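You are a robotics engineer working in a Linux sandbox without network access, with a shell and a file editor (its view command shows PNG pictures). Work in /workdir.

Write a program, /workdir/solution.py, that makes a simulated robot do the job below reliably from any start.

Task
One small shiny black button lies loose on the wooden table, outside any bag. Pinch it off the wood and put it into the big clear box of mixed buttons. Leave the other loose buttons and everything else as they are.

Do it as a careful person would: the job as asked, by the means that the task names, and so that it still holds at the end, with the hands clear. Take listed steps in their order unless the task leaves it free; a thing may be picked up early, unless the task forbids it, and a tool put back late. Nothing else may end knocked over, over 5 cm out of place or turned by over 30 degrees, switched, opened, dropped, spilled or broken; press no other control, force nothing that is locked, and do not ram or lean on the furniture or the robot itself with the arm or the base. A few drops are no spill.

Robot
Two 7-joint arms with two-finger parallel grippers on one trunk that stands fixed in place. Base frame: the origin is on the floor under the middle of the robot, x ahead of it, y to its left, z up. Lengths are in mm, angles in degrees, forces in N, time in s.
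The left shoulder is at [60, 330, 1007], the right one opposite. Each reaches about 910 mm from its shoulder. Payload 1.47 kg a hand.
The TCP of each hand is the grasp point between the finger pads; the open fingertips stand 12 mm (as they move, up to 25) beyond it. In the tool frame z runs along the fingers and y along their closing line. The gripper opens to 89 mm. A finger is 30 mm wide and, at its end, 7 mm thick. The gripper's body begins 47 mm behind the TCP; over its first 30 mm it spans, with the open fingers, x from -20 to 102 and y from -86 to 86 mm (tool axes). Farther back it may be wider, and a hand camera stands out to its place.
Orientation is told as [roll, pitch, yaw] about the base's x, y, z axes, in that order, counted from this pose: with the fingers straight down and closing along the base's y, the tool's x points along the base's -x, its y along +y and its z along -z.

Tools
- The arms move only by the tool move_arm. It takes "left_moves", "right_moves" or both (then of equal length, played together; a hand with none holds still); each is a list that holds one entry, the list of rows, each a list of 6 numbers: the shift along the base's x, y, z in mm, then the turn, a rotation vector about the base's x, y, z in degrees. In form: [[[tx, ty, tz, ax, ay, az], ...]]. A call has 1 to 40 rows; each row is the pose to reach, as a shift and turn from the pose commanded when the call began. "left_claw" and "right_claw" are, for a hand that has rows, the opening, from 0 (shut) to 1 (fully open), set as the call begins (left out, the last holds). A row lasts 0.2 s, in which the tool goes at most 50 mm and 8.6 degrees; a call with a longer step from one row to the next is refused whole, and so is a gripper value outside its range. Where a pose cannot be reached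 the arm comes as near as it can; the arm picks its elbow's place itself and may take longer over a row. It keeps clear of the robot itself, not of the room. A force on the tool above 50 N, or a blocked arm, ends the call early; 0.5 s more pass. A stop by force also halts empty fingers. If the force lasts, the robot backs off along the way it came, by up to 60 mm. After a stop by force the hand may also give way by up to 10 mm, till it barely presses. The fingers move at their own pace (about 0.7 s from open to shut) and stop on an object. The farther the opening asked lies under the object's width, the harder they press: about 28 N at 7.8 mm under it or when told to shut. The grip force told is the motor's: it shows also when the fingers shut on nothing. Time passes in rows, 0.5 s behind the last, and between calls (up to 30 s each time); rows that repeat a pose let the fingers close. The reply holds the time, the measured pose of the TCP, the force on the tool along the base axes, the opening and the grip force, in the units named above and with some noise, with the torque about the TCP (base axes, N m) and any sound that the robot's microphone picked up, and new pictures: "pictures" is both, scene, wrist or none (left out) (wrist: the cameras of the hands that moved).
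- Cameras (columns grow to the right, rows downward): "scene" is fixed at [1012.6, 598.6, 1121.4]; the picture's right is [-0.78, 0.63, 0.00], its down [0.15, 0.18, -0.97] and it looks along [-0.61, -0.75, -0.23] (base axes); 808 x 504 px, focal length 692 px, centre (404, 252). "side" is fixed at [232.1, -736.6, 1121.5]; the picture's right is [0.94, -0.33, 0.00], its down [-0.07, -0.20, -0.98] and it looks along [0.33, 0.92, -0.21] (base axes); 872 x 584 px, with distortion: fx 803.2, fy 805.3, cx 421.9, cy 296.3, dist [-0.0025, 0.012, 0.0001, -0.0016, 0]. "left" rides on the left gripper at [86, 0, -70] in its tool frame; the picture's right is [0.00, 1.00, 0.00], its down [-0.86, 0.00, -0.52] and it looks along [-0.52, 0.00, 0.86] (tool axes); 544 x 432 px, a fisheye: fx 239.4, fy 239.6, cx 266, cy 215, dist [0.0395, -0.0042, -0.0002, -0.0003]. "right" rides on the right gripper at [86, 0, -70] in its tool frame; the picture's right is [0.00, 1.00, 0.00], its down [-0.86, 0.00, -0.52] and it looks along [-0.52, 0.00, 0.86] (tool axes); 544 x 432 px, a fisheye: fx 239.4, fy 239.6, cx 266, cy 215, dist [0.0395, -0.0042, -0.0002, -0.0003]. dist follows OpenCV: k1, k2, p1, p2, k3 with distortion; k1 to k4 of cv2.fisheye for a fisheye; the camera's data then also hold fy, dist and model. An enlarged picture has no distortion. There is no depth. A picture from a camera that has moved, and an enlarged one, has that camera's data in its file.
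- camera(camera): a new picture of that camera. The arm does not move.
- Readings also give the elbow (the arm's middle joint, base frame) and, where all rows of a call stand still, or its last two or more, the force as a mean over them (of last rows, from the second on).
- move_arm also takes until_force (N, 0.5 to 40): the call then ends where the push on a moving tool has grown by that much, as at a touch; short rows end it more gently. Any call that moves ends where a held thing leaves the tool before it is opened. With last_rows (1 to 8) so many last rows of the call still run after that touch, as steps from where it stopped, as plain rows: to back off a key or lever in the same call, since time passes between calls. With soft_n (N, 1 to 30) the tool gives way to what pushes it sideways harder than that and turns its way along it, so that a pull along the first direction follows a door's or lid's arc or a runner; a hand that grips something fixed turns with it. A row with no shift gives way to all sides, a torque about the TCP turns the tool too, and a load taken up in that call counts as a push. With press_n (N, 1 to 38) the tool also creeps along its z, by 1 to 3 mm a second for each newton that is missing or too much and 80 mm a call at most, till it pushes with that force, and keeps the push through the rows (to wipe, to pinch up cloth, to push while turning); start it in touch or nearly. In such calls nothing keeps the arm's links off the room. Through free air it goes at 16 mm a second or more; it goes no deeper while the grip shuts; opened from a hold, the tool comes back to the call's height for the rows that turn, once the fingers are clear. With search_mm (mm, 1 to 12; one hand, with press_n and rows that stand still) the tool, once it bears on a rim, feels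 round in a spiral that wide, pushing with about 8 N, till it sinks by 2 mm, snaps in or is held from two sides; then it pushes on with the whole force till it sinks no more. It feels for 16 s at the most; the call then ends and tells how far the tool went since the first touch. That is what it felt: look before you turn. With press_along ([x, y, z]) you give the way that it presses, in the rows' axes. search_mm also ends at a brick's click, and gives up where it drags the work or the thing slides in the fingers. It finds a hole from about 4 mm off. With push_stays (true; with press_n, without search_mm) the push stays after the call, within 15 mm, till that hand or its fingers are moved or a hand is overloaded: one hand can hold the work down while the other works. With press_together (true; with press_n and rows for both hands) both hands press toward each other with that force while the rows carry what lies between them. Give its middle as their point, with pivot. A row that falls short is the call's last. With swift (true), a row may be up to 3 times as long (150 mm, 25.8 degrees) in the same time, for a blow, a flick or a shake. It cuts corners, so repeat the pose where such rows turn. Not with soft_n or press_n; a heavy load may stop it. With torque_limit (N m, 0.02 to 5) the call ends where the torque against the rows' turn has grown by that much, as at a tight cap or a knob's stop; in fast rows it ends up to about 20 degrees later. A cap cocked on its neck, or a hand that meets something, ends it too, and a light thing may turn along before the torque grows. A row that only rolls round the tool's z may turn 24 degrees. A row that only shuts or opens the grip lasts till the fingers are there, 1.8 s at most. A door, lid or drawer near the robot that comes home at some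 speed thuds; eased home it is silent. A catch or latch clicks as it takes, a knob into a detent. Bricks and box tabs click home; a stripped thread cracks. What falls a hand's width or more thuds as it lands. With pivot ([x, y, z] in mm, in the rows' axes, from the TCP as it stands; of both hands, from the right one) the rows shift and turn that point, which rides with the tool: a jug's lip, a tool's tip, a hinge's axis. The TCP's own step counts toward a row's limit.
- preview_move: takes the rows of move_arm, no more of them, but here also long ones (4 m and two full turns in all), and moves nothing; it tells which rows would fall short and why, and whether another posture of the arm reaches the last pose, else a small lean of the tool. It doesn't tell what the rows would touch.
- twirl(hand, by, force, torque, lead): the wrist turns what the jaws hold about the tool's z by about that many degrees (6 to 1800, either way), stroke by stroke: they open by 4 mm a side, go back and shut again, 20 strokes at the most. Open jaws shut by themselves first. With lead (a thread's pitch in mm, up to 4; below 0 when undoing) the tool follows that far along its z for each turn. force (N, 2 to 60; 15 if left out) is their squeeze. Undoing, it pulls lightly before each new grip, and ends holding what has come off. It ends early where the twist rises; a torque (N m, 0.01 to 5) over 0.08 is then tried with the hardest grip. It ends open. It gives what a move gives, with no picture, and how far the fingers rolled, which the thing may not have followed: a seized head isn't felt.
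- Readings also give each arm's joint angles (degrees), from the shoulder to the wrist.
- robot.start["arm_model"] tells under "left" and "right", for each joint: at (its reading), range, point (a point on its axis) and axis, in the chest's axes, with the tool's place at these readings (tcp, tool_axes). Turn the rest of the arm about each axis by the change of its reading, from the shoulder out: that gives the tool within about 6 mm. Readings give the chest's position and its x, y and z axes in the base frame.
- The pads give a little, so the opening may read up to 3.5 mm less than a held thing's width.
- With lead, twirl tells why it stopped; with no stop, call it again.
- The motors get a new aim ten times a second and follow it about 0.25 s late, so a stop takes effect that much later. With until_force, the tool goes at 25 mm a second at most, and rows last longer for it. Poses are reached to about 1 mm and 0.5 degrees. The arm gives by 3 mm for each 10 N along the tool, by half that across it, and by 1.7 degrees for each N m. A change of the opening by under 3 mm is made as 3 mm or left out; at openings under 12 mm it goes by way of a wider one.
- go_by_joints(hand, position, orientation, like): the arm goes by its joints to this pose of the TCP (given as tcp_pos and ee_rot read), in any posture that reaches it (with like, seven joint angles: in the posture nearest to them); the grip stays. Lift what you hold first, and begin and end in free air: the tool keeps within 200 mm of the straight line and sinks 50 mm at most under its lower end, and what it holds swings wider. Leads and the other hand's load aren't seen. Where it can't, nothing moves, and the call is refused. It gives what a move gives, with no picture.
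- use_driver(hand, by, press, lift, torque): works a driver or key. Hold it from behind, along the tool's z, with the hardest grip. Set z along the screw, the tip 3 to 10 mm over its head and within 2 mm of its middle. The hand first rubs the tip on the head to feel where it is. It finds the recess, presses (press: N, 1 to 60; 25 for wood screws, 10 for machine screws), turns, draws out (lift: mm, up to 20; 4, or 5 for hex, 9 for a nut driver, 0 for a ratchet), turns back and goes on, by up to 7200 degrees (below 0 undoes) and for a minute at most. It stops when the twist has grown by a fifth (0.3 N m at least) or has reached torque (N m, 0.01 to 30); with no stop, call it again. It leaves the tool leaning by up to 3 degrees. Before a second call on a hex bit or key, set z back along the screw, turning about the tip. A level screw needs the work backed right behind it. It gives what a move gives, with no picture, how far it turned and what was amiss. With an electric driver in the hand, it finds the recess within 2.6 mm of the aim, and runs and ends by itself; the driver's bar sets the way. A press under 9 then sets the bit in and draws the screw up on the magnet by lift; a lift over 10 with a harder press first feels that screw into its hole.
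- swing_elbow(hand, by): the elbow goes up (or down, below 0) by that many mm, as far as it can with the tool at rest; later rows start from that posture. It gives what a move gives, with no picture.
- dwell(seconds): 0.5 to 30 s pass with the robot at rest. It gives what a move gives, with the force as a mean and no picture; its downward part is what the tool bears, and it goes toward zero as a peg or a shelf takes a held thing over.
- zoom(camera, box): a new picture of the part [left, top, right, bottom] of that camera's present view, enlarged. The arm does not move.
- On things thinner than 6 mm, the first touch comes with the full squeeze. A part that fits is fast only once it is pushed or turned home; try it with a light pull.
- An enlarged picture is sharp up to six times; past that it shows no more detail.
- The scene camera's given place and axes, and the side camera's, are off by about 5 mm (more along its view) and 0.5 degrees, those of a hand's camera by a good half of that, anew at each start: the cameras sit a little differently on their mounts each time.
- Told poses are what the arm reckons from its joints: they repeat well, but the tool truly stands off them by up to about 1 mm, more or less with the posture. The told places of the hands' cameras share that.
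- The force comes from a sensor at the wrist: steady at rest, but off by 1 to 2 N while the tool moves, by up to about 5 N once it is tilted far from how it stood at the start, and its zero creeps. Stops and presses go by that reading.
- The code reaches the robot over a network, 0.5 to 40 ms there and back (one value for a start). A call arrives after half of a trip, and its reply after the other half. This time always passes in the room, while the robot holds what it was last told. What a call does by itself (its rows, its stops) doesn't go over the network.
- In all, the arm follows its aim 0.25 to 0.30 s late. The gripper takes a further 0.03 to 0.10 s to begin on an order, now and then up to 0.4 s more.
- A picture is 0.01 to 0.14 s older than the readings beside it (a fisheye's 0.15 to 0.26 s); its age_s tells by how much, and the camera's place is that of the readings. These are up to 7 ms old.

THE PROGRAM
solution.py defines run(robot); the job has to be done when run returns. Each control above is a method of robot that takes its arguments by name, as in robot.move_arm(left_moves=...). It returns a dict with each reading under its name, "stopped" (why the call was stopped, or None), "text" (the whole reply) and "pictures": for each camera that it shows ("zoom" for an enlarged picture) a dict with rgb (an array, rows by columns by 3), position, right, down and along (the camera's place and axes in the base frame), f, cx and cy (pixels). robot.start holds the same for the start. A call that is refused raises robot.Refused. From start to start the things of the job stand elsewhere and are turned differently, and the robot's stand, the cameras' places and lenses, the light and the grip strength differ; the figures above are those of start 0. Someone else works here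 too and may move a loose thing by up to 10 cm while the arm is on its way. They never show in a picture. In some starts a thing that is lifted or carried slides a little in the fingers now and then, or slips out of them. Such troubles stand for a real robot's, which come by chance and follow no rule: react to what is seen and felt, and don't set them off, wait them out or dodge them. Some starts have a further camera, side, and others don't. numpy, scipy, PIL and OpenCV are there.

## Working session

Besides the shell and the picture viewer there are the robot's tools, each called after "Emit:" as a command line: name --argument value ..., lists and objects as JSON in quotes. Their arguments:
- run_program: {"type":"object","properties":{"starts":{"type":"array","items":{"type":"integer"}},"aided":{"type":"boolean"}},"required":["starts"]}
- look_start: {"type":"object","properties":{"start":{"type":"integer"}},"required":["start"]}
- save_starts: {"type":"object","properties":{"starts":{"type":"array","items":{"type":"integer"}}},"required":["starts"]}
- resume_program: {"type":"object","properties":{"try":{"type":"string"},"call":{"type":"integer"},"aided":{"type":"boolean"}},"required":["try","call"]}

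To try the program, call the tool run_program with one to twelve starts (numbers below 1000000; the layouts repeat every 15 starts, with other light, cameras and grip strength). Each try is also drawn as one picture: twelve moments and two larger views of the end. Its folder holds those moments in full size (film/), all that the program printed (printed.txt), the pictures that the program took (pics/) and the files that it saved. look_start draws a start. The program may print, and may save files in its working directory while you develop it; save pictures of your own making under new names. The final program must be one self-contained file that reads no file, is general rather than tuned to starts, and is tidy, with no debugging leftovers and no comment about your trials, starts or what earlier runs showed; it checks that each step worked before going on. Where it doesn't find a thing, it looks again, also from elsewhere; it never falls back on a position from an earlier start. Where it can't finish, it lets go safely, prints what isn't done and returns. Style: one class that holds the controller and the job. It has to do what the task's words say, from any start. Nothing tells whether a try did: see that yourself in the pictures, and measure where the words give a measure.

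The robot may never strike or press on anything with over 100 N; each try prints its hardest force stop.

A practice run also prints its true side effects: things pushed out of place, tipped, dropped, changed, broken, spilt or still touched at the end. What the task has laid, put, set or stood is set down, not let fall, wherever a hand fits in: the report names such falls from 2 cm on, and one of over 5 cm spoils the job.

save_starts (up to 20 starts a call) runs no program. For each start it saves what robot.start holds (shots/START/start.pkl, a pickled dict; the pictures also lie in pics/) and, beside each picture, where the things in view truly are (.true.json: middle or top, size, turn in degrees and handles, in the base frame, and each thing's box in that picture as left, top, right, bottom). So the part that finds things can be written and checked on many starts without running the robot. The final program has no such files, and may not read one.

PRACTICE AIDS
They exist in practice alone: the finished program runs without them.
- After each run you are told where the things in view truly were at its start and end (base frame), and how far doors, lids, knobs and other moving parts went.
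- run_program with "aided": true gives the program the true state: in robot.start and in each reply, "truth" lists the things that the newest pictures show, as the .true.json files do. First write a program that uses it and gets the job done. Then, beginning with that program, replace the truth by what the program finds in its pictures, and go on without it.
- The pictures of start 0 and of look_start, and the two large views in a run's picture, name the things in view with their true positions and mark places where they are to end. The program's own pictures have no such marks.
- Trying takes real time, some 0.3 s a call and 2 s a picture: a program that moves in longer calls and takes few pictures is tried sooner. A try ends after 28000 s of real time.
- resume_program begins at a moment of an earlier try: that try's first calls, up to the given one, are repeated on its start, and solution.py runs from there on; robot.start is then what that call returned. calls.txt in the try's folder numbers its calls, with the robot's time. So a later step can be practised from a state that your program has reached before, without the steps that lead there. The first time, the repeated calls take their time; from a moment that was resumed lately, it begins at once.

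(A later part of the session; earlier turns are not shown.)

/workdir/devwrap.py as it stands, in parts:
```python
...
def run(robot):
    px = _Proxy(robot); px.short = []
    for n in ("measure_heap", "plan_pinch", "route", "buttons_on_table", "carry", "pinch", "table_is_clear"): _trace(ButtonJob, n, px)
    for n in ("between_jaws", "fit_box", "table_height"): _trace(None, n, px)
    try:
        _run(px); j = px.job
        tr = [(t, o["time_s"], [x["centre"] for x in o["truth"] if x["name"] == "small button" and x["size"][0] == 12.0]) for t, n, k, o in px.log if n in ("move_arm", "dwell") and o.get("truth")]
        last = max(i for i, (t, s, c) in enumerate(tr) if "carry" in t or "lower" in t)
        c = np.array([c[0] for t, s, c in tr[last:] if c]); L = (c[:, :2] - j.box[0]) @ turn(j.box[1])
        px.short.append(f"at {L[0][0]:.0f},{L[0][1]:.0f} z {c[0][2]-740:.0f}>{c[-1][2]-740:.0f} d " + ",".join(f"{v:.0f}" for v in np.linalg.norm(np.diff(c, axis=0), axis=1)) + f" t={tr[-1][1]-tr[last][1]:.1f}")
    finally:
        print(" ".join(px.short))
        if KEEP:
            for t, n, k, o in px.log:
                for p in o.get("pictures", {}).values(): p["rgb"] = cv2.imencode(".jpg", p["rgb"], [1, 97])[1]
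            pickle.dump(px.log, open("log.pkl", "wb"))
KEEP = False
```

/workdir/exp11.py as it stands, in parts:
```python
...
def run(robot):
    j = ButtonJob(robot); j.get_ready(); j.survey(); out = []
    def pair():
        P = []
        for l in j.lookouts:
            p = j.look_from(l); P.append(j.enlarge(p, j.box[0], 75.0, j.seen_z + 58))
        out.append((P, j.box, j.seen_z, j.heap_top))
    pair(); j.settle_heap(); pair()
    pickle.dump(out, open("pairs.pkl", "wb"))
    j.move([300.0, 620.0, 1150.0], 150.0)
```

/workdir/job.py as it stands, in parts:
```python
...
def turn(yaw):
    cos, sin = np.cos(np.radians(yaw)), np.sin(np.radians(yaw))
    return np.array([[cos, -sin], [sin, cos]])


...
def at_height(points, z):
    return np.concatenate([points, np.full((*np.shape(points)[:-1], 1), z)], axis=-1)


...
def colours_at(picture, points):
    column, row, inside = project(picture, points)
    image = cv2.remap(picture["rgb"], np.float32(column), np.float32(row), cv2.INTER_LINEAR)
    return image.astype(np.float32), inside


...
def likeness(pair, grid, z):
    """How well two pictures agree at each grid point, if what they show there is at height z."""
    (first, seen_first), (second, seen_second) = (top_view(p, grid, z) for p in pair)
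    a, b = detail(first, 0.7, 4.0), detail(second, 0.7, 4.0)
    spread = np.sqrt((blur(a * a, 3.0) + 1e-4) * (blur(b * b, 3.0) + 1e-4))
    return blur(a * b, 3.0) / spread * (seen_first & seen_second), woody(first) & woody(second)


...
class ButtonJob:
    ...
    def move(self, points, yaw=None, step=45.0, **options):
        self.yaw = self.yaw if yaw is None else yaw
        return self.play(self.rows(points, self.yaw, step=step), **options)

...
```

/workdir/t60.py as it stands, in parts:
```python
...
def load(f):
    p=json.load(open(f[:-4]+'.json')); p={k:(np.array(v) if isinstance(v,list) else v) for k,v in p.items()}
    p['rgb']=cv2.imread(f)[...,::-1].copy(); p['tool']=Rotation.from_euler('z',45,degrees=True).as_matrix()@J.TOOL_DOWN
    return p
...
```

```bash
cd /workdir; for s in 144 147 148 140; do echo == $s; grep -E "carry|lower|let_go" runs/050_start$s/log.txt | grep -v ">> route" | cut -c1-260; done
```

```text
== 144
28 w/carry/follow_box/look dwell  37.8  [428.2, 163.5, 765.5] 45.0 [-0.6, 0.1, 3.6] 11.9 28.1  [([422.0, 158.0, 742.0], 2)]
29 w/carry/follow_box/look camera  None        [([422.0, 158.0, 742.0], 2)]
30 w/carry move_arm 18 44.3  [691.0, -70.3, 850.9] 45.0 [-0.4, -0.1, 0.6] 11.9 28.8  [([689.0, -78.0, 827.0], 9)]
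31 w/carry/follow_box/look dwell  45.4  [691.0, -70.3, 850.9] 45.0 [-0.3, -0.2, 0.5] 11.9 27.5  [([689.0, -78.0, 827.0], 9)]
32 w/carry/follow_box/look camera  None        [([689.0, -78.0, 827.0], 9)]
   >> carry True h=83 w=11.9 out=-68
33 lower_to_heap/feel_down move_arm 5 48.3 stopped in row 5 (left hand): the held thing left the tool; the commanded p [690.8, -69.0, 832.9] 45.0 [-0.1, -0.3, 0.6] 0.0 22.4  [([691.0, -81.0, 790.0], 47)]
34 lower_to_heap move_arm 1 49.0  [690.8, -69.4, 837.4] 45.0 [-0.1, -0.2, 0.3] 0.0 22.7  [([691.0, -81.0, 790.0], 47)]
35 lower_to_heap dwell  59.6  [690.8, -69.4, 837.1] 45.0 [-0.2, -0.3, 0.3] 0.0 22.6  [([692.0, -82.0, 789.0], 63)]
36 let_go/stay move_arm 1 60.8  [690.9, -69.4, 837.2] 45.0 [-0.1, 0.0, 0.3] 24.0 0.2  [([692.0, -82.0, 788.0], 63)]
37 let_go/rise move_arm 2 61.7  [690.5, -69.6, 871.4] 45.5 [0.0, -0.4, 0.1] 24.0 0.2  [([692.0, -82.0, 788.0], 63)]
== 147
28 w/carry/follow_box/look dwell  37.5  [538.5, 53.9, 765.1] 45.3 [-0.1, 0.2, 2.5] 11.8 28.1  [([538.0, 53.0, 742.0], 1)]
29 w/carry/follow_box/look camera  None        [([538.0, 53.0, 742.0], 1)]
30 w/carry move_arm 11 41.7  [691.4, -70.6, 850.0] 45.1 [-0.6, -0.3, -0.3] 11.8 28.5  [([695.0, -74.0, 826.0], 9)]
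31 w/carry/follow_box/look dwell  42.8  [691.4, -70.4, 849.9] 45.1 [-0.3, -0.3, 0.2] 11.8 28.1  [([695.0, -74.0, 826.0], 9)]
32 w/carry/follow_box/look camera  None        [([695.0, -74.0, 826.0], 9)]
   >> carry True h=82 w=11.8 out=-68
33 lower_to_heap/feel_down move_arm 5 45.8  [691.8, -70.9, 832.6] 45.1 [-0.4, -0.1, 0.3] 11.8 28.2  [([695.0, -74.0, 809.0], 9)]
34 lower_to_heap move_arm 1 46.5  [691.7, -70.8, 836.4] 45.1 [-0.4, -0.2, -0.1] 11.8 28.4  [([695.0, -74.0, 813.0], 9)]
35 lower_to_heap dwell  57.0  [691.8, -70.8, 836.5] 45.1 [-0.5, -0.3, 0.1] 0.0 22.7  [([705.0, -107.0, 802.0], 114)]
36 let_go/stay move_arm 1 58.1  [691.8, -70.8, 836.5] 45.6 [-0.2, -0.3, 0.0] 24.1 0.1  [([705.0, -107.0, 802.0], 118)]
37 let_go/rise move_arm 2 59.1  [691.5, -70.9, 871.3] 45.1 [-0.2, -0.5, 0.2] 24.1 0.1  [([705.0, -108.0, 802.0], 120)]
== 148
23 w/carry/follow_box/look dwell  31.8  [402.1, 170.4, 765.3] 45.0 [-0.1, -0.3, 3.1] 12.0 28.1  [([401.0, 169.0, 741.0], 0)]
24 w/carry/follow_box/look camera  None        [([401.0, 169.0, 741.0], 0)]
25 w/carry move_arm 19 37.7  [652.4, -104.7, 847.1] 45.1 [0.1, 0.1, 0.5] 12.0 27.5  [([654.0, -108.0, 823.0], 8)]
26 w/carry/follow_box/look dwell  38.7  [652.3, -104.3, 846.3] 45.1 [0.1, -0.1, 0.3] 12.0 27.8  [([654.0, -107.0, 822.0], 8)]
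27 w/carry/follow_box/look camera  None        [([654.0, -107.0, 822.0], 8)]
   >> carry True h=78 w=12.0 out=-67
28 lower_to_heap/feel_down move_arm 5 41.2 stopped in row 4 (left hand): the held thing left the tool; the commanded p [652.5, -104.0, 834.9] 45.1 [0.1, -0.1, 0.2] 0.0 21.3  [([651.0, -93.0, 796.0], 136)]
29 lower_to_heap move_arm 1 41.9  [652.4, -104.2, 839.1] 45.1 [0.1, 0.0, 0.4] 0.0 21.2  [([650.0, -92.0, 796.0], 133)]
30 lower_to_heap dwell  52.4  [652.3, -104.2, 838.7] 45.1 [0.0, -0.2, 0.2] 0.0 20.5  [([647.0, -91.0, 794.0], 133)]
31 let_go/stay move_arm 1 53.4  [652.3, -104.2, 838.7] 45.1 [0.1, -0.2, 0.2] 24.0 0.0  [([647.0, -91.0, 794.0], 132)]
32 let_go/rise move_arm 2 54.3  [652.3, -104.3, 870.5] 45.2 [0.0, -0.1, 0.0] 24.0 0.1  [([647.0, -91.0, 794.0], 132)]
== 140
29 w/carry/follow_box/look dwell  37.1  [414.8, 275.4, 765.2] 45.1 [-0.3, 0.2, 3.3] 12.0 27.5  [([415.0, 275.0, 741.0], 0)]
30 w/carry/follow_box/look camera  None        [([415.0, 275.0, 741.0], 0)]
31 w/carry move_arm 19 42.5 stopped in row 17 (left hand): the held thing left the tool; the commanded  [655.1, 39.9, 845.7] 45.0 [0.2, 0.1, -0.1] 0.0 22.7  [([626.0, 59.0, 779.0], 117)]
   >> carry False h=81 w=0.0 out=-60
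32 let_go/stay move_arm 1 43.7  [655.0, 39.9, 845.7] 45.0 [0.2, 0.0, 0.0] 24.0 0.0  [([626.0, 59.0, 779.0], 114)]
33 let_go/rise move_arm 2 44.6  [655.3, 40.0, 868.5] 45.0 [0.2, 0.1, 0.0] 24.0 0.2  [([627.0, 59.0, 779.0], 73)]
```

```bash
cd /workdir; awk 'length>100{print FILENAME": "FNR}' job.py; python3 -m pyflakes job.py 2>&1 | head; python3 - <<'E'
import re
s=open('job.py').read()
names=set(re.findall(r'def (\w+)',s))|set(re.findall(r'\b([A-Z][A-Z_]{2,})\b',s))|set(re.findall(r'self\.(\w+)',s))
for n in sorted(names):
    if len(re.findall(r'\b'+n+r'\b',s))<2: print('once',n)
E
wc -l job.py; sed -n '/def carry/,$p' job.py
```

```text
python3.13: No module named pyflakes
once BORDER_CONSTANT
once INTER_LINEAR
once MORPH_DILATE
once MORPH_ELLIPSE
once __init__
745 job.py
    def carry(self):
        """Take the button over the rim, as low as is safe all the way; False if it slips out."""
        self.follow_box()
        for _ in range(3):
            self.move(self.route(self.box[0] + LANDING))
            if self.holding():
                self.follow_box()
            if not self.holding():
                return False
            if self.outside_box(self.tcp()[:2]) < -WELL_INSIDE:
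                return True
        raise RuntimeError("the hand did not get over the box")

    def lower_to_heap(self):
        """Touch the button down on the others, then ease off so that they can settle under it."""
        self.feel_down(self.heap_top - HEAP_DIP)
        if self.holding() and self.tip_height() > self.heap_top + 5.0:
            raise RuntimeError("the fingers did not get down to the buttons in the box")
        self.move(self.tcp() + [0.0, 0.0, HEAP_DIP / 2])
        self.take(self.robot.dwell(seconds=SETTLING))

    def table_is_clear(self):
        """Draw the hand back, let all come to rest and see that the button has stayed in."""
        self.look_from(self.lookouts[1])
        self.take(self.robot.dwell(seconds=SETTLING / 2))
        return not any(map(self.is_loose, self.scan(self.look()))) and not self.thud

    # The job

    def put_button_in_box(self):
        over_box = False
        for _ in range(ATTEMPTS):
            button = self.search()
            if not button and self.thud:
                raise RuntimeError("it was heard to fall and was not found again")
            if not button and over_box:
                print("The button slipped out over the box and is nowhere on the table.")
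                return
            if not button:
                raise RuntimeError("no loose black button was found on the table")
            self.thud = False
            if self.pinch(button) and self.carry():
                self.lower_to_heap()
            self.last_place = self.tcp()[:2]
            self.let_go()
            inside = -self.outside_box(self.last_place)
            if inside > WELL_INSIDE and self.table_is_clear():
                return
            if len(self.missed_yaws) == MISSES:
                raise RuntimeError("it could not be pinched where it lies")
            over_box = inside > -CLEARANCE
        raise RuntimeError("the button would not stay in the fingers")

    def back_out(self):
        """Lay a button that is still held back on the table, and lift the hand clear."""
        if self.holding():
            self.move(self.route(self.last_place))
            self.feel_down(-20.0)
        self.let_go()

    def run(self):
        try:
            self.get_ready()
            self.survey()
            self.put_button_in_box()
            print("Done: the black button is in the box.")
        except (RuntimeError, self.robot.Refused) as reason:
            print(f"Not done: the black button is not in the box, since {reason}.")
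            self.back_out()


def run(robot):
    ButtonJob(robot).run()
```

```bash
cd /workdir; cp job.py solution.py
```

```text
(no output)
```

Emit:
run_program --starts '[200,201,202,203,204,205,206,207,208,209,210,211]'

```text
start 200: the program ran to its end; ended at 68 s after 51 calls; force stops 0; side effects: none; picture: runs/051_start200/film.png
truly, at the start (base frame, mm): small button middle [415.0, 275.0, 741.0], turned 134.0 degrees; button box middle [722.0, 0.0, 779.0], turned -44.0 degrees; large button middle [608.0, 114.0, 742.0], turned 52.0 degrees; baseball cap middle [578.0, 387.0, 768.0]; large button middle [625.0, 142.0, 742.0], turned 12.0 degrees; large button middle [652.0, 157.0, 742.0], turned -28.0 degrees; large button middle [778.0, 110.0, 742.0], turned 110.0 degrees; zip bag middle [581.0, 195.0, 740.0]; small button middle [692.0, 179.0, 741.0], turned 79.0 degrees; bag of large cream buttons middle [822.0, 154.0, 753.0], turned -45.0 degrees; zip bag middle [720.0, 204.0, 741.0]; bag of small yellow buttons middle [892.0, 50.0, 749.0], turned -45.0 degrees; new zip bag middle [921.0, -54.0, 745.0]; new zip bag middle [923.0, -52.0, 747.0]; bag of small yellow buttons middle [878.0, 109.0, 752.0], turned -45.0 degrees; lilac tub middle [938.0, -60.0, 766.0], turned -18.0 degrees
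truly, at the end (base frame, mm): small button middle [680.0, 12.0, 793.0], turned -66.0 degrees; button box middle [722.0, 0.0, 779.0], turned -44.0 degrees; zip bag middle [581.0, 195.0, 740.0]; large button middle [608.0, 114.0, 742.0], turned 52.0 degrees; large button middle [625.0, 142.0, 742.0], turned 12.0 degrees; large button middle [652.0, 157.0, 742.0], turned -28.0 degrees; small button middle [692.0, 179.0, 741.0], turned 79.0 degrees; baseball cap middle [578.0, 387.0, 768.0]; zip bag middle [720.0, 204.0, 741.0]; zip bag middle [776.0, 194.0, 743.0]; zip bag middle [752.0, 262.0, 740.0]; large button middle [778.0, 110.0, 742.0], turned 110.0 degrees; zip bag middle [752.0, 279.0, 741.0]; bag of large cream buttons middle [822.0, 154.0, 753.0], turned -45.0 degrees; zip bag middle [784.0, 306.0, 742.0]; bag of blue buttons middle [839.0, 187.0, 746.0], turned -45.0 degrees
Done: the black button is in the box.

start 201: the program ran to its end; ended at 73 s after 59 calls; force stops 0; side effects: none; picture: runs/051_start201/film.png
truly, at the start (base frame, mm): small button middle [641.0, 251.0, 741.0], turned 159.0 degrees; button box middle [687.0, -35.0, 779.0], turned -44.0 degrees; large button middle [573.0, 79.0, 742.0], turned 52.0 degrees; large button middle [590.0, 107.0, 742.0], turned 12.0 degrees; large button middle [616.0, 122.0, 742.0], turned -28.0 degrees; zip bag middle [546.0, 160.0, 740.0]; baseball cap middle [542.0, 352.0, 768.0]; small button middle [656.0, 144.0, 741.0], turned 79.0 degrees
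truly, at the end (base frame, mm): small button middle [660.0, -34.0, 796.0], turned -174.0 degrees; button box middle [687.0, -35.0, 779.0], turned -44.0 degrees; zip bag middle [546.0, 160.0, 740.0]; large button middle [590.0, 107.0, 742.0], turned 12.0 degrees; large button middle [573.0, 79.0, 742.0], turned 52.0 degrees; large button middle [616.0, 122.0, 742.0], turned -28.0 degrees; small button middle [656.0, 144.0, 741.0], turned 79.0 degrees; baseball cap middle [542.0, 352.0, 768.0]; zip bag middle [685.0, 169.0, 741.0]; zip bag middle [716.0, 227.0, 740.0]; zip bag middle [716.0, 244.0, 741.0]; zip bag middle [741.0, 159.0, 743.0]; large button middle [743.0, 75.0, 742.0], turned 110.0 degrees; bag of large cream buttons middle [787.0, 119.0, 753.0], turned -45.0 degrees; zip bag middle [748.0, 271.0, 742.0]; bag of blue buttons middle [804.0, 152.0, 746.0], turned -45.0 degrees
Done: the black button is in the box.

start 202: the program ran to its end; ended at 54 s after 46 calls; force stops 0; side effects: small button was let fall 5 cm into its place; picture: runs/051_start202/film.png
truly, at the start (base frame, mm): small button middle [407.0, 207.0, 741.0], turned -171.0 degrees; button box middle [722.0, -70.0, 779.0], turned -44.0 degrees; baseball cap middle [577.0, 317.0, 768.0]; zip bag middle [581.0, 124.0, 740.0]; large button middle [625.0, 71.0, 742.0], turned 12.0 degrees; large button middle [608.0, 44.0, 742.0], turned 52.0 degrees; large button middle [652.0, 87.0, 742.0], turned -28.0 degrees; small button middle [692.0, 109.0, 741.0], turned 79.0 degrees
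truly, at the end (base frame, mm): small button middle [617.0, -56.0, 762.0], turned -1.0 degrees; button box middle [722.0, -70.0, 779.0], turned -44.0 degrees; zip bag middle [581.0, 124.0, 740.0]; baseball cap middle [577.0, 317.0, 768.0]; large button middle [625.0, 71.0, 742.0], turned 12.0 degrees; large button middle [608.0, 44.0, 742.0], turned 52.0 degrees; large button middle [652.0, 87.0, 742.0], turned -28.0 degrees; small button middle [692.0, 109.0, 741.0], turned 79.0 degrees; zip bag middle [720.0, 133.0, 741.0]; zip bag middle [752.0, 191.0, 740.0]; zip bag middle [752.0, 209.0, 741.0]; zip bag middle [776.0, 124.0, 743.0]; zip bag middle [783.0, 235.0, 742.0]; large button middle [778.0, 40.0, 742.0], turned 110.0 degrees; bag of large cream buttons middle [822.0, 84.0, 753.0], turned -45.0 degrees; bag of a few white buttons middle [802.0, 285.0, 743.0], turned -45.0 degrees
Done: the black button is in the box.

start 203: the program ran to its end; ended at 66 s after 45 calls; force stops 0; side effects: none; picture: runs/051_start203/film.png
truly, at the start (base frame, mm): small button middle [450.0, 275.0, 741.0], turned -94.0 degrees; button box middle [722.0, 0.0, 779.0], turned -44.0 degrees; baseball cap middle [577.0, 387.0, 768.0]; large button middle [608.0, 114.0, 742.0], turned 52.0 degrees; zip bag middle [581.0, 195.0, 740.0]; large button middle [625.0, 142.0, 742.0], turned 12.0 degrees
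truly, at the end (base frame, mm): small button middle [686.0, 5.0, 793.0], turned -84.0 degrees; button box middle [722.0, 0.0, 779.0], turned -44.0 degrees; zip bag middle [581.0, 195.0, 740.0]; large button middle [608.0, 114.0, 742.0], turned 52.0 degrees; large button middle [625.0, 142.0, 742.0], turned 12.0 degrees; large button middle [652.0, 158.0, 742.0], turned -28.0 degrees; small button middle [692.0, 179.0, 741.0], turned 79.0 degrees; baseball cap middle [577.0, 387.0, 768.0]; zip bag middle [720.0, 204.0, 741.0]; zip bag middle [776.0, 195.0, 743.0]; zip bag middle [752.0, 262.0, 740.0]; large button middle [778.0, 110.0, 742.0], turned 110.0 degrees; zip bag middle [752.0, 280.0, 741.0]; bag of large cream buttons middle [822.0, 154.0, 753.0], turned -45.0 degrees; zip bag middle [783.0, 306.0, 742.0]; bag of blue buttons middle [839.0, 188.0, 746.0], turned -45.0 degrees
Done: the black button is in the box.

start 204: the program ran to its end; ended at 67 s after 45 calls; force stops 0; side effects: small button was let fall 2 cm into its place; picture: runs/051_start204/film.png
truly, at the start (base frame, mm): small button middle [421.0, 159.0, 741.0], turned 60.0 degrees; button box middle [722.0, -71.0, 779.0], turned -44.0 degrees; baseball cap middle [578.0, 316.0, 768.0]; zip bag middle [581.0, 124.0, 740.0]; large button middle [625.0, 71.0, 742.0], turned 12.0 degrees; large button middle [608.0, 43.0, 742.0], turned 52.0 degrees; large button middle [652.0, 87.0, 742.0], turned -28.0 degrees
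truly, at the end (base frame, mm): small button middle [683.0, -88.0, 781.0], turned 77.0 degrees; button box middle [722.0, -71.0, 779.0], turned -44.0 degrees; zip bag middle [581.0, 124.0, 740.0]; baseball cap middle [578.0, 316.0, 768.0]; large button middle [625.0, 71.0, 742.0], turned 12.0 degrees; large button middle [608.0, 43.0, 742.0], turned 52.0 degrees; large button middle [652.0, 87.0, 742.0], turned -28.0 degrees; small button middle [692.0, 108.0, 741.0], turned 79.0 degrees; zip bag middle [720.0, 133.0, 741.0]; zip bag middle [752.0, 191.0, 740.0]; zip bag middle [752.0, 209.0, 741.0]; zip bag middle [776.0, 124.0, 743.0]; zip bag middle [784.0, 235.0, 742.0]; large button middle [778.0, 39.0, 742.0], turned 110.0 degrees; bag of large cream buttons middle [822.0, 83.0, 753.0], turned -45.0 degrees; bag of a few white buttons middle [803.0, 285.0, 743.0], turned -45.0 degrees
Done: the black button is in the box.

start 205: the program ran to its end; ended at 51 s after 40 calls; force stops 0; side effects: none; picture: runs/051_start205/film.png
truly, at the start (base frame, mm): small button middle [428.0, 274.0, 741.0], turned 79.0 degrees; button box middle [722.0, 0.0, 779.0], turned -44.0 degrees; baseball cap middle [578.0, 387.0, 768.0]; zip bag middle [581.0, 195.0, 740.0]; large button middle [608.0, 114.0, 742.0], turned 52.0 degrees; large button middle [625.0, 142.0, 742.0], turned 12.0 degrees; large button middle [652.0, 157.0, 742.0], turned -28.0 degrees
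truly, at the end (base frame, mm): small button middle [675.0, 22.0, 790.0], turned 112.0 degrees; button box middle [722.0, 0.0, 779.0], turned -44.0 degrees; zip bag middle [581.0, 195.0, 740.0]; large button middle [608.0, 114.0, 742.0], turned 52.0 degrees; large button middle [625.0, 142.0, 742.0], turned 12.0 degrees; large button middle [652.0, 157.0, 742.0], turned -28.0 degrees; small button middle [692.0, 179.0, 741.0], turned 79.0 degrees; baseball cap middle [578.0, 387.0, 768.0]; zip bag middle [720.0, 204.0, 741.0]; zip bag middle [776.0, 194.0, 743.0]; zip bag middle [752.0, 262.0, 740.0]; large button middle [778.0, 110.0, 742.0], turned 110.0 degrees; zip bag middle [752.0, 279.0, 741.0]; bag of large cream buttons middle [822.0, 154.0, 753.0], turned -45.0 degrees; zip bag middle [784.0, 306.0, 742.0]; bag of blue buttons middle [839.0, 187.0, 746.0], turned -45.0 degrees
Done: the black button is in the box.

start 206: the program ran to its end; ended at 117 s after 106 calls; force stops 0; side effects: none; picture: runs/051_start206/film.png
truly, at the start (base frame, mm): small button middle [455.0, 189.0, 741.0], turned 50.0 degrees; button box middle [722.0, -71.0, 779.0], turned -44.0 degrees; baseball cap middle [578.0, 316.0, 768.0]; zip bag middle [581.0, 124.0, 740.0]
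truly, at the end (base frame, mm): small button middle [679.0, -60.0, 787.0], turned 107.0 degrees; button box middle [722.0, -71.0, 779.0], turned -44.0 degrees; zip bag middle [579.0, 125.0, 740.0]; baseball cap middle [578.0, 316.0, 768.0]; large button middle [625.0, 71.0, 742.0], turned 12.0 degrees; large button middle [609.0, 41.0, 742.0], turned 52.0 degrees; large button middle [652.0, 87.0, 742.0], turned -28.0 degrees; small button middle [692.0, 108.0, 741.0], turned 79.0 degrees; zip bag middle [720.0, 133.0, 741.0]; zip bag middle [752.0, 191.0, 740.0]; zip bag middle [752.0, 209.0, 741.0]; zip bag middle [776.0, 124.0, 743.0]; zip bag middle [784.0, 235.0, 742.0]; large button middle [778.0, 39.0, 742.0], turned 110.0 degrees; bag of large cream buttons middle [822.0, 83.0, 753.0], turned -45.0 degrees; bag of a few white buttons middle [803.0, 285.0, 743.0], turned -45.0 degrees
Done: the black button is in the box.

start 207: the program ran to its end; ended at 69 s after 51 calls; force stops 0; side effects: none; picture: runs/051_start207/film.png
truly, at the start (base frame, mm): small button middle [538.0, 53.0, 741.0], turned -79.0 degrees; button box middle [722.0, -70.0, 779.0], turned -44.0 degrees; large button middle [608.0, 44.0, 742.0], turned 52.0 degrees; zip bag middle [581.0, 124.0, 740.0]; baseball cap middle [577.0, 317.0, 768.0]; large button middle [625.0, 71.0, 742.0], turned 12.0 degrees; large button middle [652.0, 87.0, 742.0], turned -28.0 degrees
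truly, at the end (base frame, mm): small button middle [686.0, -83.0, 781.0], turned -136.0 degrees; button box middle [722.0, -70.0, 779.0], turned -44.0 degrees; zip bag middle [581.0, 124.0, 740.0]; baseball cap middle [577.0, 317.0, 768.0]; large button middle [625.0, 71.0, 742.0], turned 12.0 degrees; large button middle [608.0, 44.0, 742.0], turned 52.0 degrees; large button middle [652.0, 87.0, 742.0], turned -28.0 degrees; small button middle [692.0, 109.0, 741.0], turned 79.0 degrees; zip bag middle [720.0, 133.0, 741.0]; zip bag middle [752.0, 191.0, 740.0]; zip bag middle [752.0, 209.0, 741.0]; zip bag middle [776.0, 124.0, 743.0]; zip bag middle [783.0, 235.0, 742.0]; large button middle [778.0, 40.0, 742.0], turned 110.0 degrees; bag of large cream buttons middle [822.0, 84.0, 753.0], turned -45.0 degrees; bag of a few white buttons middle [802.0, 285.0, 743.0], turned -45.0 degrees
Done: the black button is in the box.

start 208: the program ran to its end; ended at 68 s after 46 calls; force stops 0; side effects: none; picture: runs/051_start208/film.png
truly, at the start (base frame, mm): small button middle [401.0, 169.0, 741.0], turned -130.0 degrees; button box middle [687.0, -106.0, 779.0], turned -44.0 degrees; baseball cap middle [542.0, 281.0, 768.0]; zip bag middle [546.0, 89.0, 740.0]; large button middle [590.0, 36.0, 742.0], turned 12.0 degrees; large button middle [573.0, 8.0, 742.0], turned 52.0 degrees; large button middle [616.0, 52.0, 742.0], turned -28.0 degrees; small button middle [656.0, 73.0, 741.0], turned 79.0 degrees; zip bag middle [685.0, 98.0, 741.0]; zip bag middle [716.0, 174.0, 741.0]; zip bag middle [716.0, 156.0, 740.0]
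truly, at the end (base frame, mm): small button middle [652.0, -99.0, 793.0], turned -108.0 degrees; button box middle [687.0, -106.0, 779.0], turned -44.0 degrees; baseball cap middle [542.0, 281.0, 768.0]; zip bag middle [546.0, 89.0, 740.0]; large button middle [590.0, 36.0, 742.0], turned 12.0 degrees; large button middle [616.0, 52.0, 742.0], turned -28.0 degrees; large button middle [573.0, 8.0, 742.0], turned 52.0 degrees; small button middle [656.0, 73.0, 741.0], turned 79.0 degrees; zip bag middle [685.0, 98.0, 741.0]; zip bag middle [716.0, 174.0, 741.0]; zip bag middle [716.0, 156.0, 740.0]; zip bag middle [741.0, 89.0, 743.0]; zip bag middle [748.0, 200.0, 742.0]; bag of a few white buttons middle [767.0, 250.0, 743.0], turned -45.0 degrees; large button middle [743.0, 4.0, 742.0], turned 110.0 degrees; bag of large cream buttons middle [787.0, 48.0, 753.0], turned -45.0 degrees
Done: the black button is in the box.

start 209: the program ran to its end; ended at 67 s after 46 calls; force stops 0; side effects: small button was let fall 4 cm into its place; picture: runs/051_start209/film.png
truly, at the start (base frame, mm): small button middle [421.0, 186.0, 741.0], turned -65.0 degrees; button box middle [722.0, -71.0, 779.0], turned -44.0 degrees; baseball cap middle [578.0, 316.0, 768.0]; zip bag middle [581.0, 124.0, 740.0]; large button middle [625.0, 71.0, 742.0], turned 12.0 degrees; large button middle [608.0, 43.0, 742.0], turned 52.0 degrees; large button middle [652.0, 87.0, 742.0], turned -28.0 degrees; small button middle [692.0, 108.0, 741.0], turned 79.0 degrees; zip bag middle [720.0, 133.0, 741.0]
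truly, at the end (base frame, mm): small button middle [644.0, -59.0, 792.0], turned -23.0 degrees; button box middle [722.0, -71.0, 779.0], turned -44.0 degrees; zip bag middle [581.0, 124.0, 740.0]; baseball cap middle [578.0, 316.0, 768.0]; large button middle [625.0, 71.0, 742.0], turned 12.0 degrees; large button middle [608.0, 43.0, 742.0], turned 52.0 degrees; large button middle [652.0, 87.0, 742.0], turned -28.0 degrees; small button middle [692.0, 108.0, 741.0], turned 79.0 degrees; zip bag middle [720.0, 133.0, 741.0]; zip bag middle [752.0, 191.0, 740.0]; zip bag middle [752.0, 209.0, 741.0]; zip bag middle [776.0, 124.0, 743.0]; zip bag middle [784.0, 235.0, 742.0]; large button middle [778.0, 39.0, 742.0], turned 110.0 degrees; bag of large cream buttons middle [822.0, 83.0, 753.0], turned -45.0 degrees; bag of a few white buttons middle [803.0, 285.0, 743.0], turned -45.0 degrees
Done: the black button is in the box.

start 210: the program ran to its end; ended at 214 s after 186 calls; force stops 0; side effects: none; picture: runs/051_start210/film.png
truly, at the start (base frame, mm): small button middle [443.0, 163.0, 741.0], turned 13.0 degrees; button box middle [652.0, -71.0, 779.0], turned -44.0 degrees; baseball cap middle [507.0, 316.0, 768.0]; zip bag middle [511.0, 124.0, 740.0]; large button middle [581.0, 87.0, 742.0], turned -28.0 degrees; large button middle [554.0, 71.0, 742.0], turned 12.0 degrees; zip bag middle [681.0, 209.0, 741.0]; small button middle [621.0, 108.0, 741.0], turned 79.0 degrees; zip bag middle [649.0, 133.0, 741.0]; zip bag middle [681.0, 191.0, 740.0]; large button middle [538.0, 43.0, 742.0], turned 52.0 degrees; zip bag middle [713.0, 235.0, 742.0]; bag of a few white buttons middle [732.0, 285.0, 743.0], turned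 -45.0 degrees; zip bag middle [705.0, 124.0, 743.0]; bag of cord locks middle [767.0, 203.0, 746.0], turned -45.0 degrees; bag of small white buttons middle [777.0, 160.0, 753.0], turned -45.0 degrees
truly, at the end (base frame, mm): small button middle [618.0, -71.0, 793.0], turned -91.0 degrees; button box middle [652.0, -71.0, 779.0], turned -44.0 degrees; zip bag middle [511.0, 124.0, 740.0]; large button middle [569.0, 79.0, 742.0], turned 9.0 degrees; large button middle [589.0, 93.0, 742.0], turned -27.0 degrees; baseball cap middle [507.0, 316.0, 768.0]; small button middle [621.0, 108.0, 741.0], turned 79.0 degrees; large button middle [533.0, 29.0, 742.0], turned 49.0 degrees; zip bag middle [649.0, 133.0, 741.0]; zip bag middle [681.0, 191.0, 740.0]; zip bag middle [681.0, 209.0, 741.0]; zip bag middle [705.0, 124.0, 743.0]; zip bag middle [713.0, 235.0, 742.0]; large button middle [708.0, 39.0, 742.0], turned 110.0 degrees; bag of large cream buttons middle [751.0, 83.0, 753.0], turned -45.0 degrees; bag of blue buttons middle [769.0, 117.0, 746.0], turned -45.0 degrees
Done: the black button is in the box.

start 211: the program ran to its end; ended at 72 s after 51 calls; force stops 0; side effects: none; picture: runs/051_start211/film.png
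truly, at the start (base frame, mm): small button middle [395.0, 206.0, 741.0], turned 1.0 degrees; button box middle [652.0, -70.0, 779.0], turned -44.0 degrees; baseball cap middle [507.0, 317.0, 768.0]; large button middle [538.0, 44.0, 742.0], turned 52.0 degrees; zip bag middle [511.0, 124.0, 740.0]; large button middle [554.0, 71.0, 742.0], turned 12.0 degrees; large button middle [581.0, 87.0, 742.0], turned -28.0 degrees; zip bag middle [681.0, 209.0, 741.0]; zip bag middle [681.0, 191.0, 740.0]; zip bag middle [713.0, 235.0, 742.0]; bag of a few white buttons middle [732.0, 285.0, 743.0], turned -45.0 degrees; zip bag middle [649.0, 133.0, 741.0]; small button middle [621.0, 109.0, 741.0], turned 79.0 degrees
truly, at the end (base frame, mm): small button middle [608.0, -62.0, 790.0], turned -18.0 degrees; button box middle [652.0, -70.0, 779.0], turned -44.0 degrees; zip bag middle [511.0, 124.0, 740.0]; large button middle [581.0, 87.0, 742.0], turned -28.0 degrees; large button middle [554.0, 71.0, 742.0], turned 12.0 degrees; baseball cap middle [507.0, 317.0, 768.0]; small button middle [621.0, 109.0, 741.0], turned 79.0 degrees; large button middle [538.0, 44.0, 742.0], turned 52.0 degrees; zip bag middle [649.0, 133.0, 741.0]; zip bag middle [681.0, 191.0, 740.0]; zip bag middle [681.0, 209.0, 741.0]; zip bag middle [705.0, 124.0, 743.0]; zip bag middle [713.0, 235.0, 742.0]; large button middle [708.0, 40.0, 742.0], turned 110.0 degrees; bag of large cream buttons middle [751.0, 84.0, 753.0], turned -45.0 degrees; bag of blue buttons middle [769.0, 117.0, 746.0], turned -45.0 degrees
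Done: the black button is in the box.
```

```bash
cd /workdir; head -c 1500 runs/051_start202/calls.txt; echo; for s in 202 204 205 206 207 209 210; do echo == $s; grep -n "left the tool" runs/051_start$s/calls.txt | cut -c1-300; done; ls runs/051_start202
```

```text
1 3.0 s move_arm
2 4.8 s go_by_joints
3 5.9 s move_arm
4 6.9 s dwell
5 6.9 s camera
6 8.2 s move_arm
7 9.2 s dwell
8 9.2 s camera
9 16.7 s dwell
10 16.7 s camera
11 16.7 s zoom
12 18.3 s move_arm
13 19.3 s dwell
14 19.3 s camera
15 19.3 s zoom
16 20.7 s move_arm
17 26.9 s move_arm
18 27.9 s dwell
19 28.0 s camera
20 28.0 s zoom
21 29.0 s move_arm
22 30.8 s move_arm
23 31.8 s dwell
24 31.8 s camera
25 31.8 s zoom
26 32.6 s move_arm
27 34.1 s move_arm
28 35.1 s dwell
29 35.1 s camera
30 40.9 s move_arm
31 41.8 s move_arm
32 42.8 s move_arm
33 45.5 s move_arm
34 46.5 s dwell
35 46.5 s camera
36 52.0 s dwell
37 53.0 s dwell
38 53.0 s camera
39 53.0 s zoom
40 53.1 s zoom
41 53.2 s zoom
42 53.2 s zoom
43 53.3 s zoom
44 53.4 s zoom
45 53.5 s zoom
46 53.5 s zoom

== 202
== 204
== 205
== 206
== 207
== 209
== 210
calls.txt
film
film.png
pics
printed.txt
solution.py
```

View /workdir/runs/051_start202/film.png

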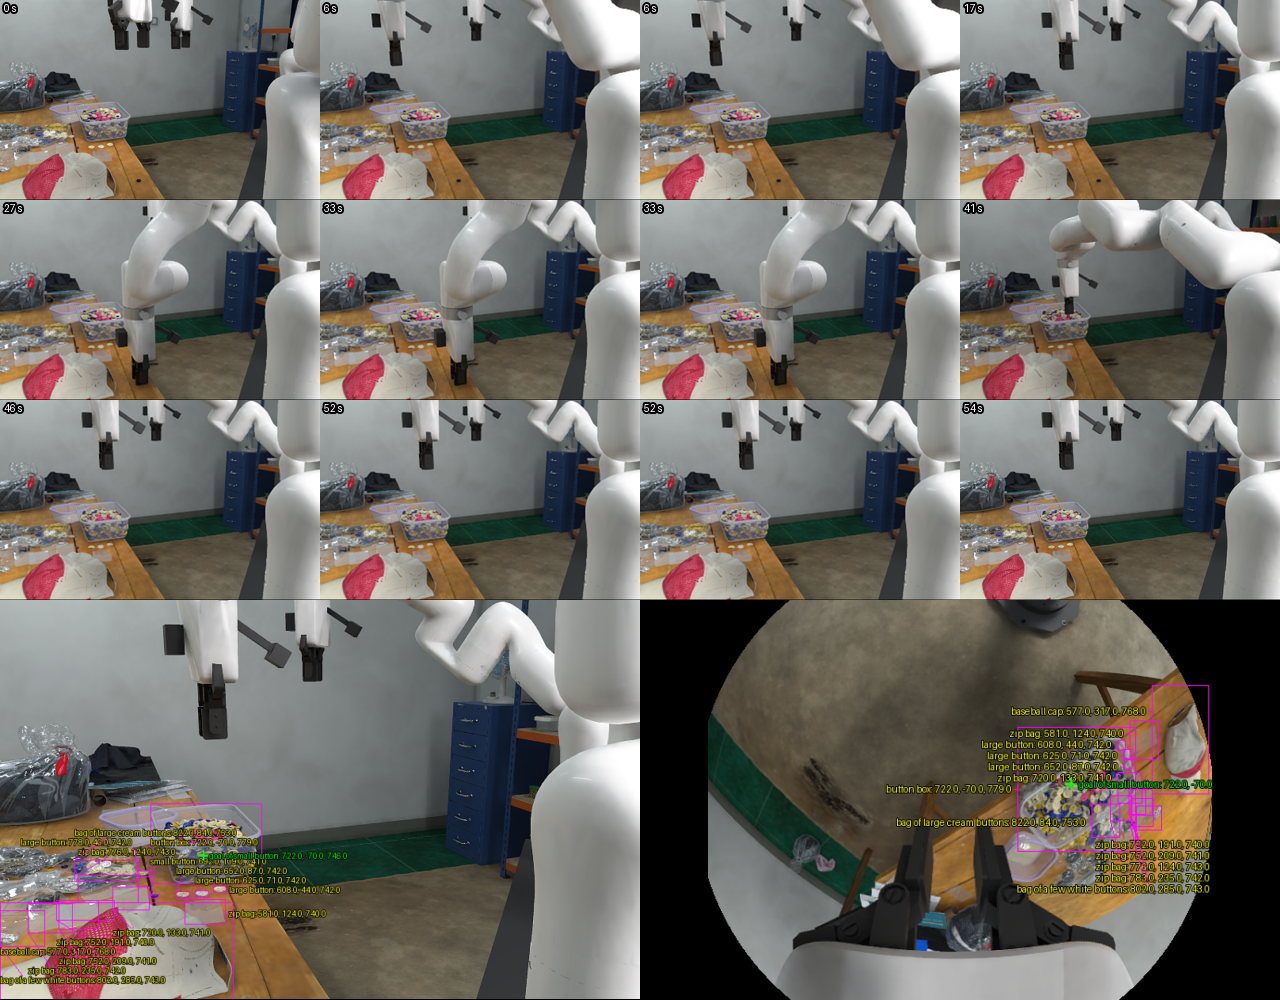

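```bash
cd /workdir; python3 - <<'E'
import pickle,numpy as np,job as J
r=pickle.load(open('ref.pkl','rb')); print(type(r), [getattr(x,'shape',x) for x in r] if isinstance(r,(tuple,list)) else r.shape)
o=pickle.load(open('runs/045_start0/top.pkl','rb')); print(len(o[0]),o[1],o[2]); print([ (type(x),len(x)) for x in o[0]]); print([np.round(x[0]['position']) for x in o[0]])
E
cat t59.py | head -30
```

```text
<class 'numpy.ndarray'> (120, 160)
5 [array([644., -65.]), -44] 744.0
[(<class 'tuple'>, 2), (<class 'tuple'>, 2), (<class 'tuple'>, 2), (<class 'tuple'>, 2), (<class 'tuple'>, 2)]
[array([ 606.,   55., 1002.]), array([ 524.,  -30., 1000.]), array([674.,  -6., 969.]), array([ 584., -107.,  986.]), array([ 683., -111.,  944.])]
import pickle,glob,numpy as np,job as J
np.set_printoptions(suppress=True,precision=0,linewidth=200)
for r in sorted(glob.glob('runs/0[012]*')+glob.glob('runs/03[0-3]*')):
    if r[5:8]=='028': continue
    try: L=pickle.load(open(r+'/log.pkl','rb'))
    except Exception: continue
    if len(L[0])!=4 or not L[0][3].get('truth'): continue
    box=[t for t in L[0][3]['truth'] if t['name']=='button box']
    if not box: continue
    c=np.array(box[0]['centre'][:2]); R=J.turn(-44); T=[]
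    for t,n,k,o in L:
        b=[x for x in o.get('truth') or [] if x['name']=='small button' and x['size'][0]==12]
        if b and 'time_s' in o and o['time_s']:
            p=np.array(b[0]['centre']); l=(p[:2]-c)@R
            held=o['left_gripper_force']>5
            if T or (not held and abs(l[0])<120 and abs(l[1])<80): T.append((o['time_s'],*l,p[2]-740,b[0]['tilt']))
    if len(T)<2: continue
    T=np.array(T); T[:,0]-=T[0,0]; d=np.linalg.norm(T[:,1:4]-T[0,1:4],axis=1)
    g=any('settle' in t for t,*_ in L)
    if d.max()>60:
        i=np.argmax(d>40); print(r[5:],'graze' if g else '-',' '.join(str(x) for x in T[[0,max(i-1,0),i,min(i+1,len(T)-1)]]))
    else: print(r[5:],'graze' if g else '-',T[0,1:],'t',round(T[-1,0]),'d',round(d.max()),'end',T[-1,3:])
```

```bash
cd /workdir; rm -f v/m.png; cat > t64.py <<'E'
import pickle,numpy as np,job as J,cv2
out,box,z=pickle.load(open('runs/045_start0/top.pkl','rb')); R=J.turn(-44); K=3.5
L=np.dstack(np.meshgrid(np.arange(-160,140,1/K),np.arange(130,-100,-1/K))); g=L@R.T+[652,-70]
im=J.colours_at(out[0][0],J.at_height(g,z+63))[0][...,::-1].astype(np.uint8).copy()
L2=np.dstack(np.meshgrid(np.arange(-135,135,1.),np.arange(90,-90,-1.))); g2=L2@R.T+[652,-70]
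H=[]
for a,b in ((0,1),(0,2),(1,3),(2,4),(3,4),(0,3)):
    hs=np.arange(0,86,1.); A=np.array([J.likeness([out[a][0],out[b][0]],g2,z+h)[0] for h in hs]); H.append(A)
A=np.mean(H,0); h=hs[A.argmax(0)]
np.set_printoptions(linewidth=250)
print('    ',' '.join(f'{x:4d}' for x in range(-125,50,10)))
for i in range(5,180,10): print(f'{90-i:4d}',' '.join(f'{np.median(h[i-4:i+5,j-4:j+5]):4.0f}' for j in range(10,185,10)))
cv2.imwrite('v/m.png',im)
E
python3 t64.py
```

```text
     -125 -115 -105  -95  -85  -75  -65  -55  -45  -35  -25  -15   -5    5   15   25   35   45
  85   70   73   73   73   54   54   72   71   39   42    7   72   72   72   72   70   70   70
  75   74   74   73   49   50   50   42   41   29   56    8   69   54   72   55   62   62   73
  65   74   51   48   49   50   49   44   42   54   31    9   58   56   53   50   61   60   60
  55   74   55   48   43   50   51   53   53   51   50   52   25   58   16   55   57   58   58
  45   75   51   47   50   52   55   54   54   53   48   42   56   56   61   61   59   59   56
  35   47   46   54   52   52   55   57   57   54   49   18   58   18   56   60   60   58   55
  25   50   48   42   52   51   52   58   57   55   59   59   63   63   52   14   62   59   55
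  15   52   51   53   56   55   55   62   66   66   60   59   61   65   66   64   61   56   56
   5   53   52   55   57   56   55   60   58   58   51   64   58   67   67   67   22   58   61
  -5   51   55   56   52   45   53   60   57   56   50   58   58   58   61   67   63   58   60
 -15   46   55   57   49   55   59   58   61   59   54   59   64   59   59   63   63   58   62
 -25   27   69   56   50   47   38   56   59   62   65   59   63   63   59   64   64   64   63
 -35   51   51   55   51   48   51   56   59   60   64   60   58   63   61   65   64   63   64
 -45   25   49   46   55   50   52   60   60   63   64   61   63   63   60   58   59   60   56
 -55   23   45   23   48   52   49   60   63   65   63   56   56   58   59   59   56   59   57
 -65    5   26   42   29   55   54   56   63   62   62   55   50   47   53   52   60   58   58
 -75    0    0    0    8   30   56   45   47   63   61   55   78   51   56   52   59   58   78
 -85    0    0    0    0   21    9   40   45   73   73   73   73   73   73   73   73   73   73
```

View /workdir/v/m.png

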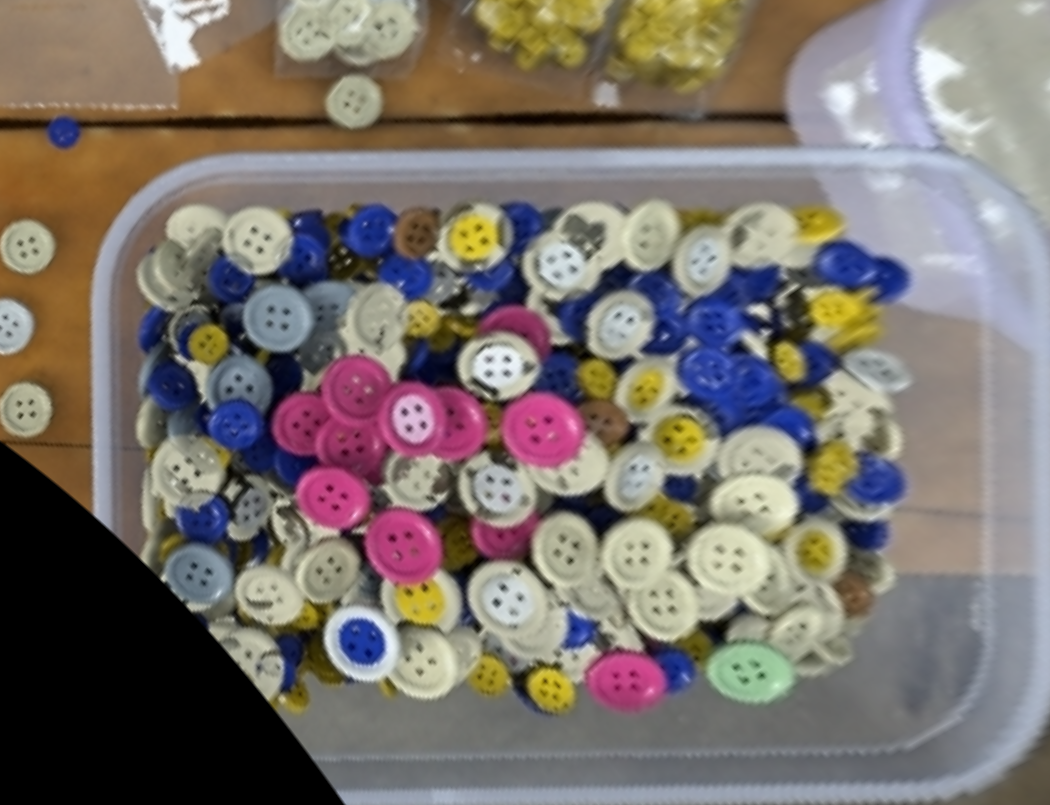

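```bash
cd /workdir; python3 - <<'E'
s=open('devwrap.py').read()
s=s.replace('''    finally:
        print(" ".join(px.short))''','''        j.move([300.0, 620.0, 1150.0], 150.0)
    finally:
        print(" ".join(px.short)[:600])''')
s=s.replace('''",".join(f"{v:.0f}" for v in np.linalg.norm(np.diff(c, axis=0), axis=1))''','''",".join(f"{v:.0f}" for v in np.linalg.norm(np.diff(c, axis=0), axis=1)[:8])''')
s=s.replace('KEEP = False','KEEP = True')
open('devwrap.py','w').write(s)
E
cat job.py devwrap.py > solution.py; df -h /workdir | tail -1
```

```text
/dev/vda        252G  8.8G   73G  11% /
```

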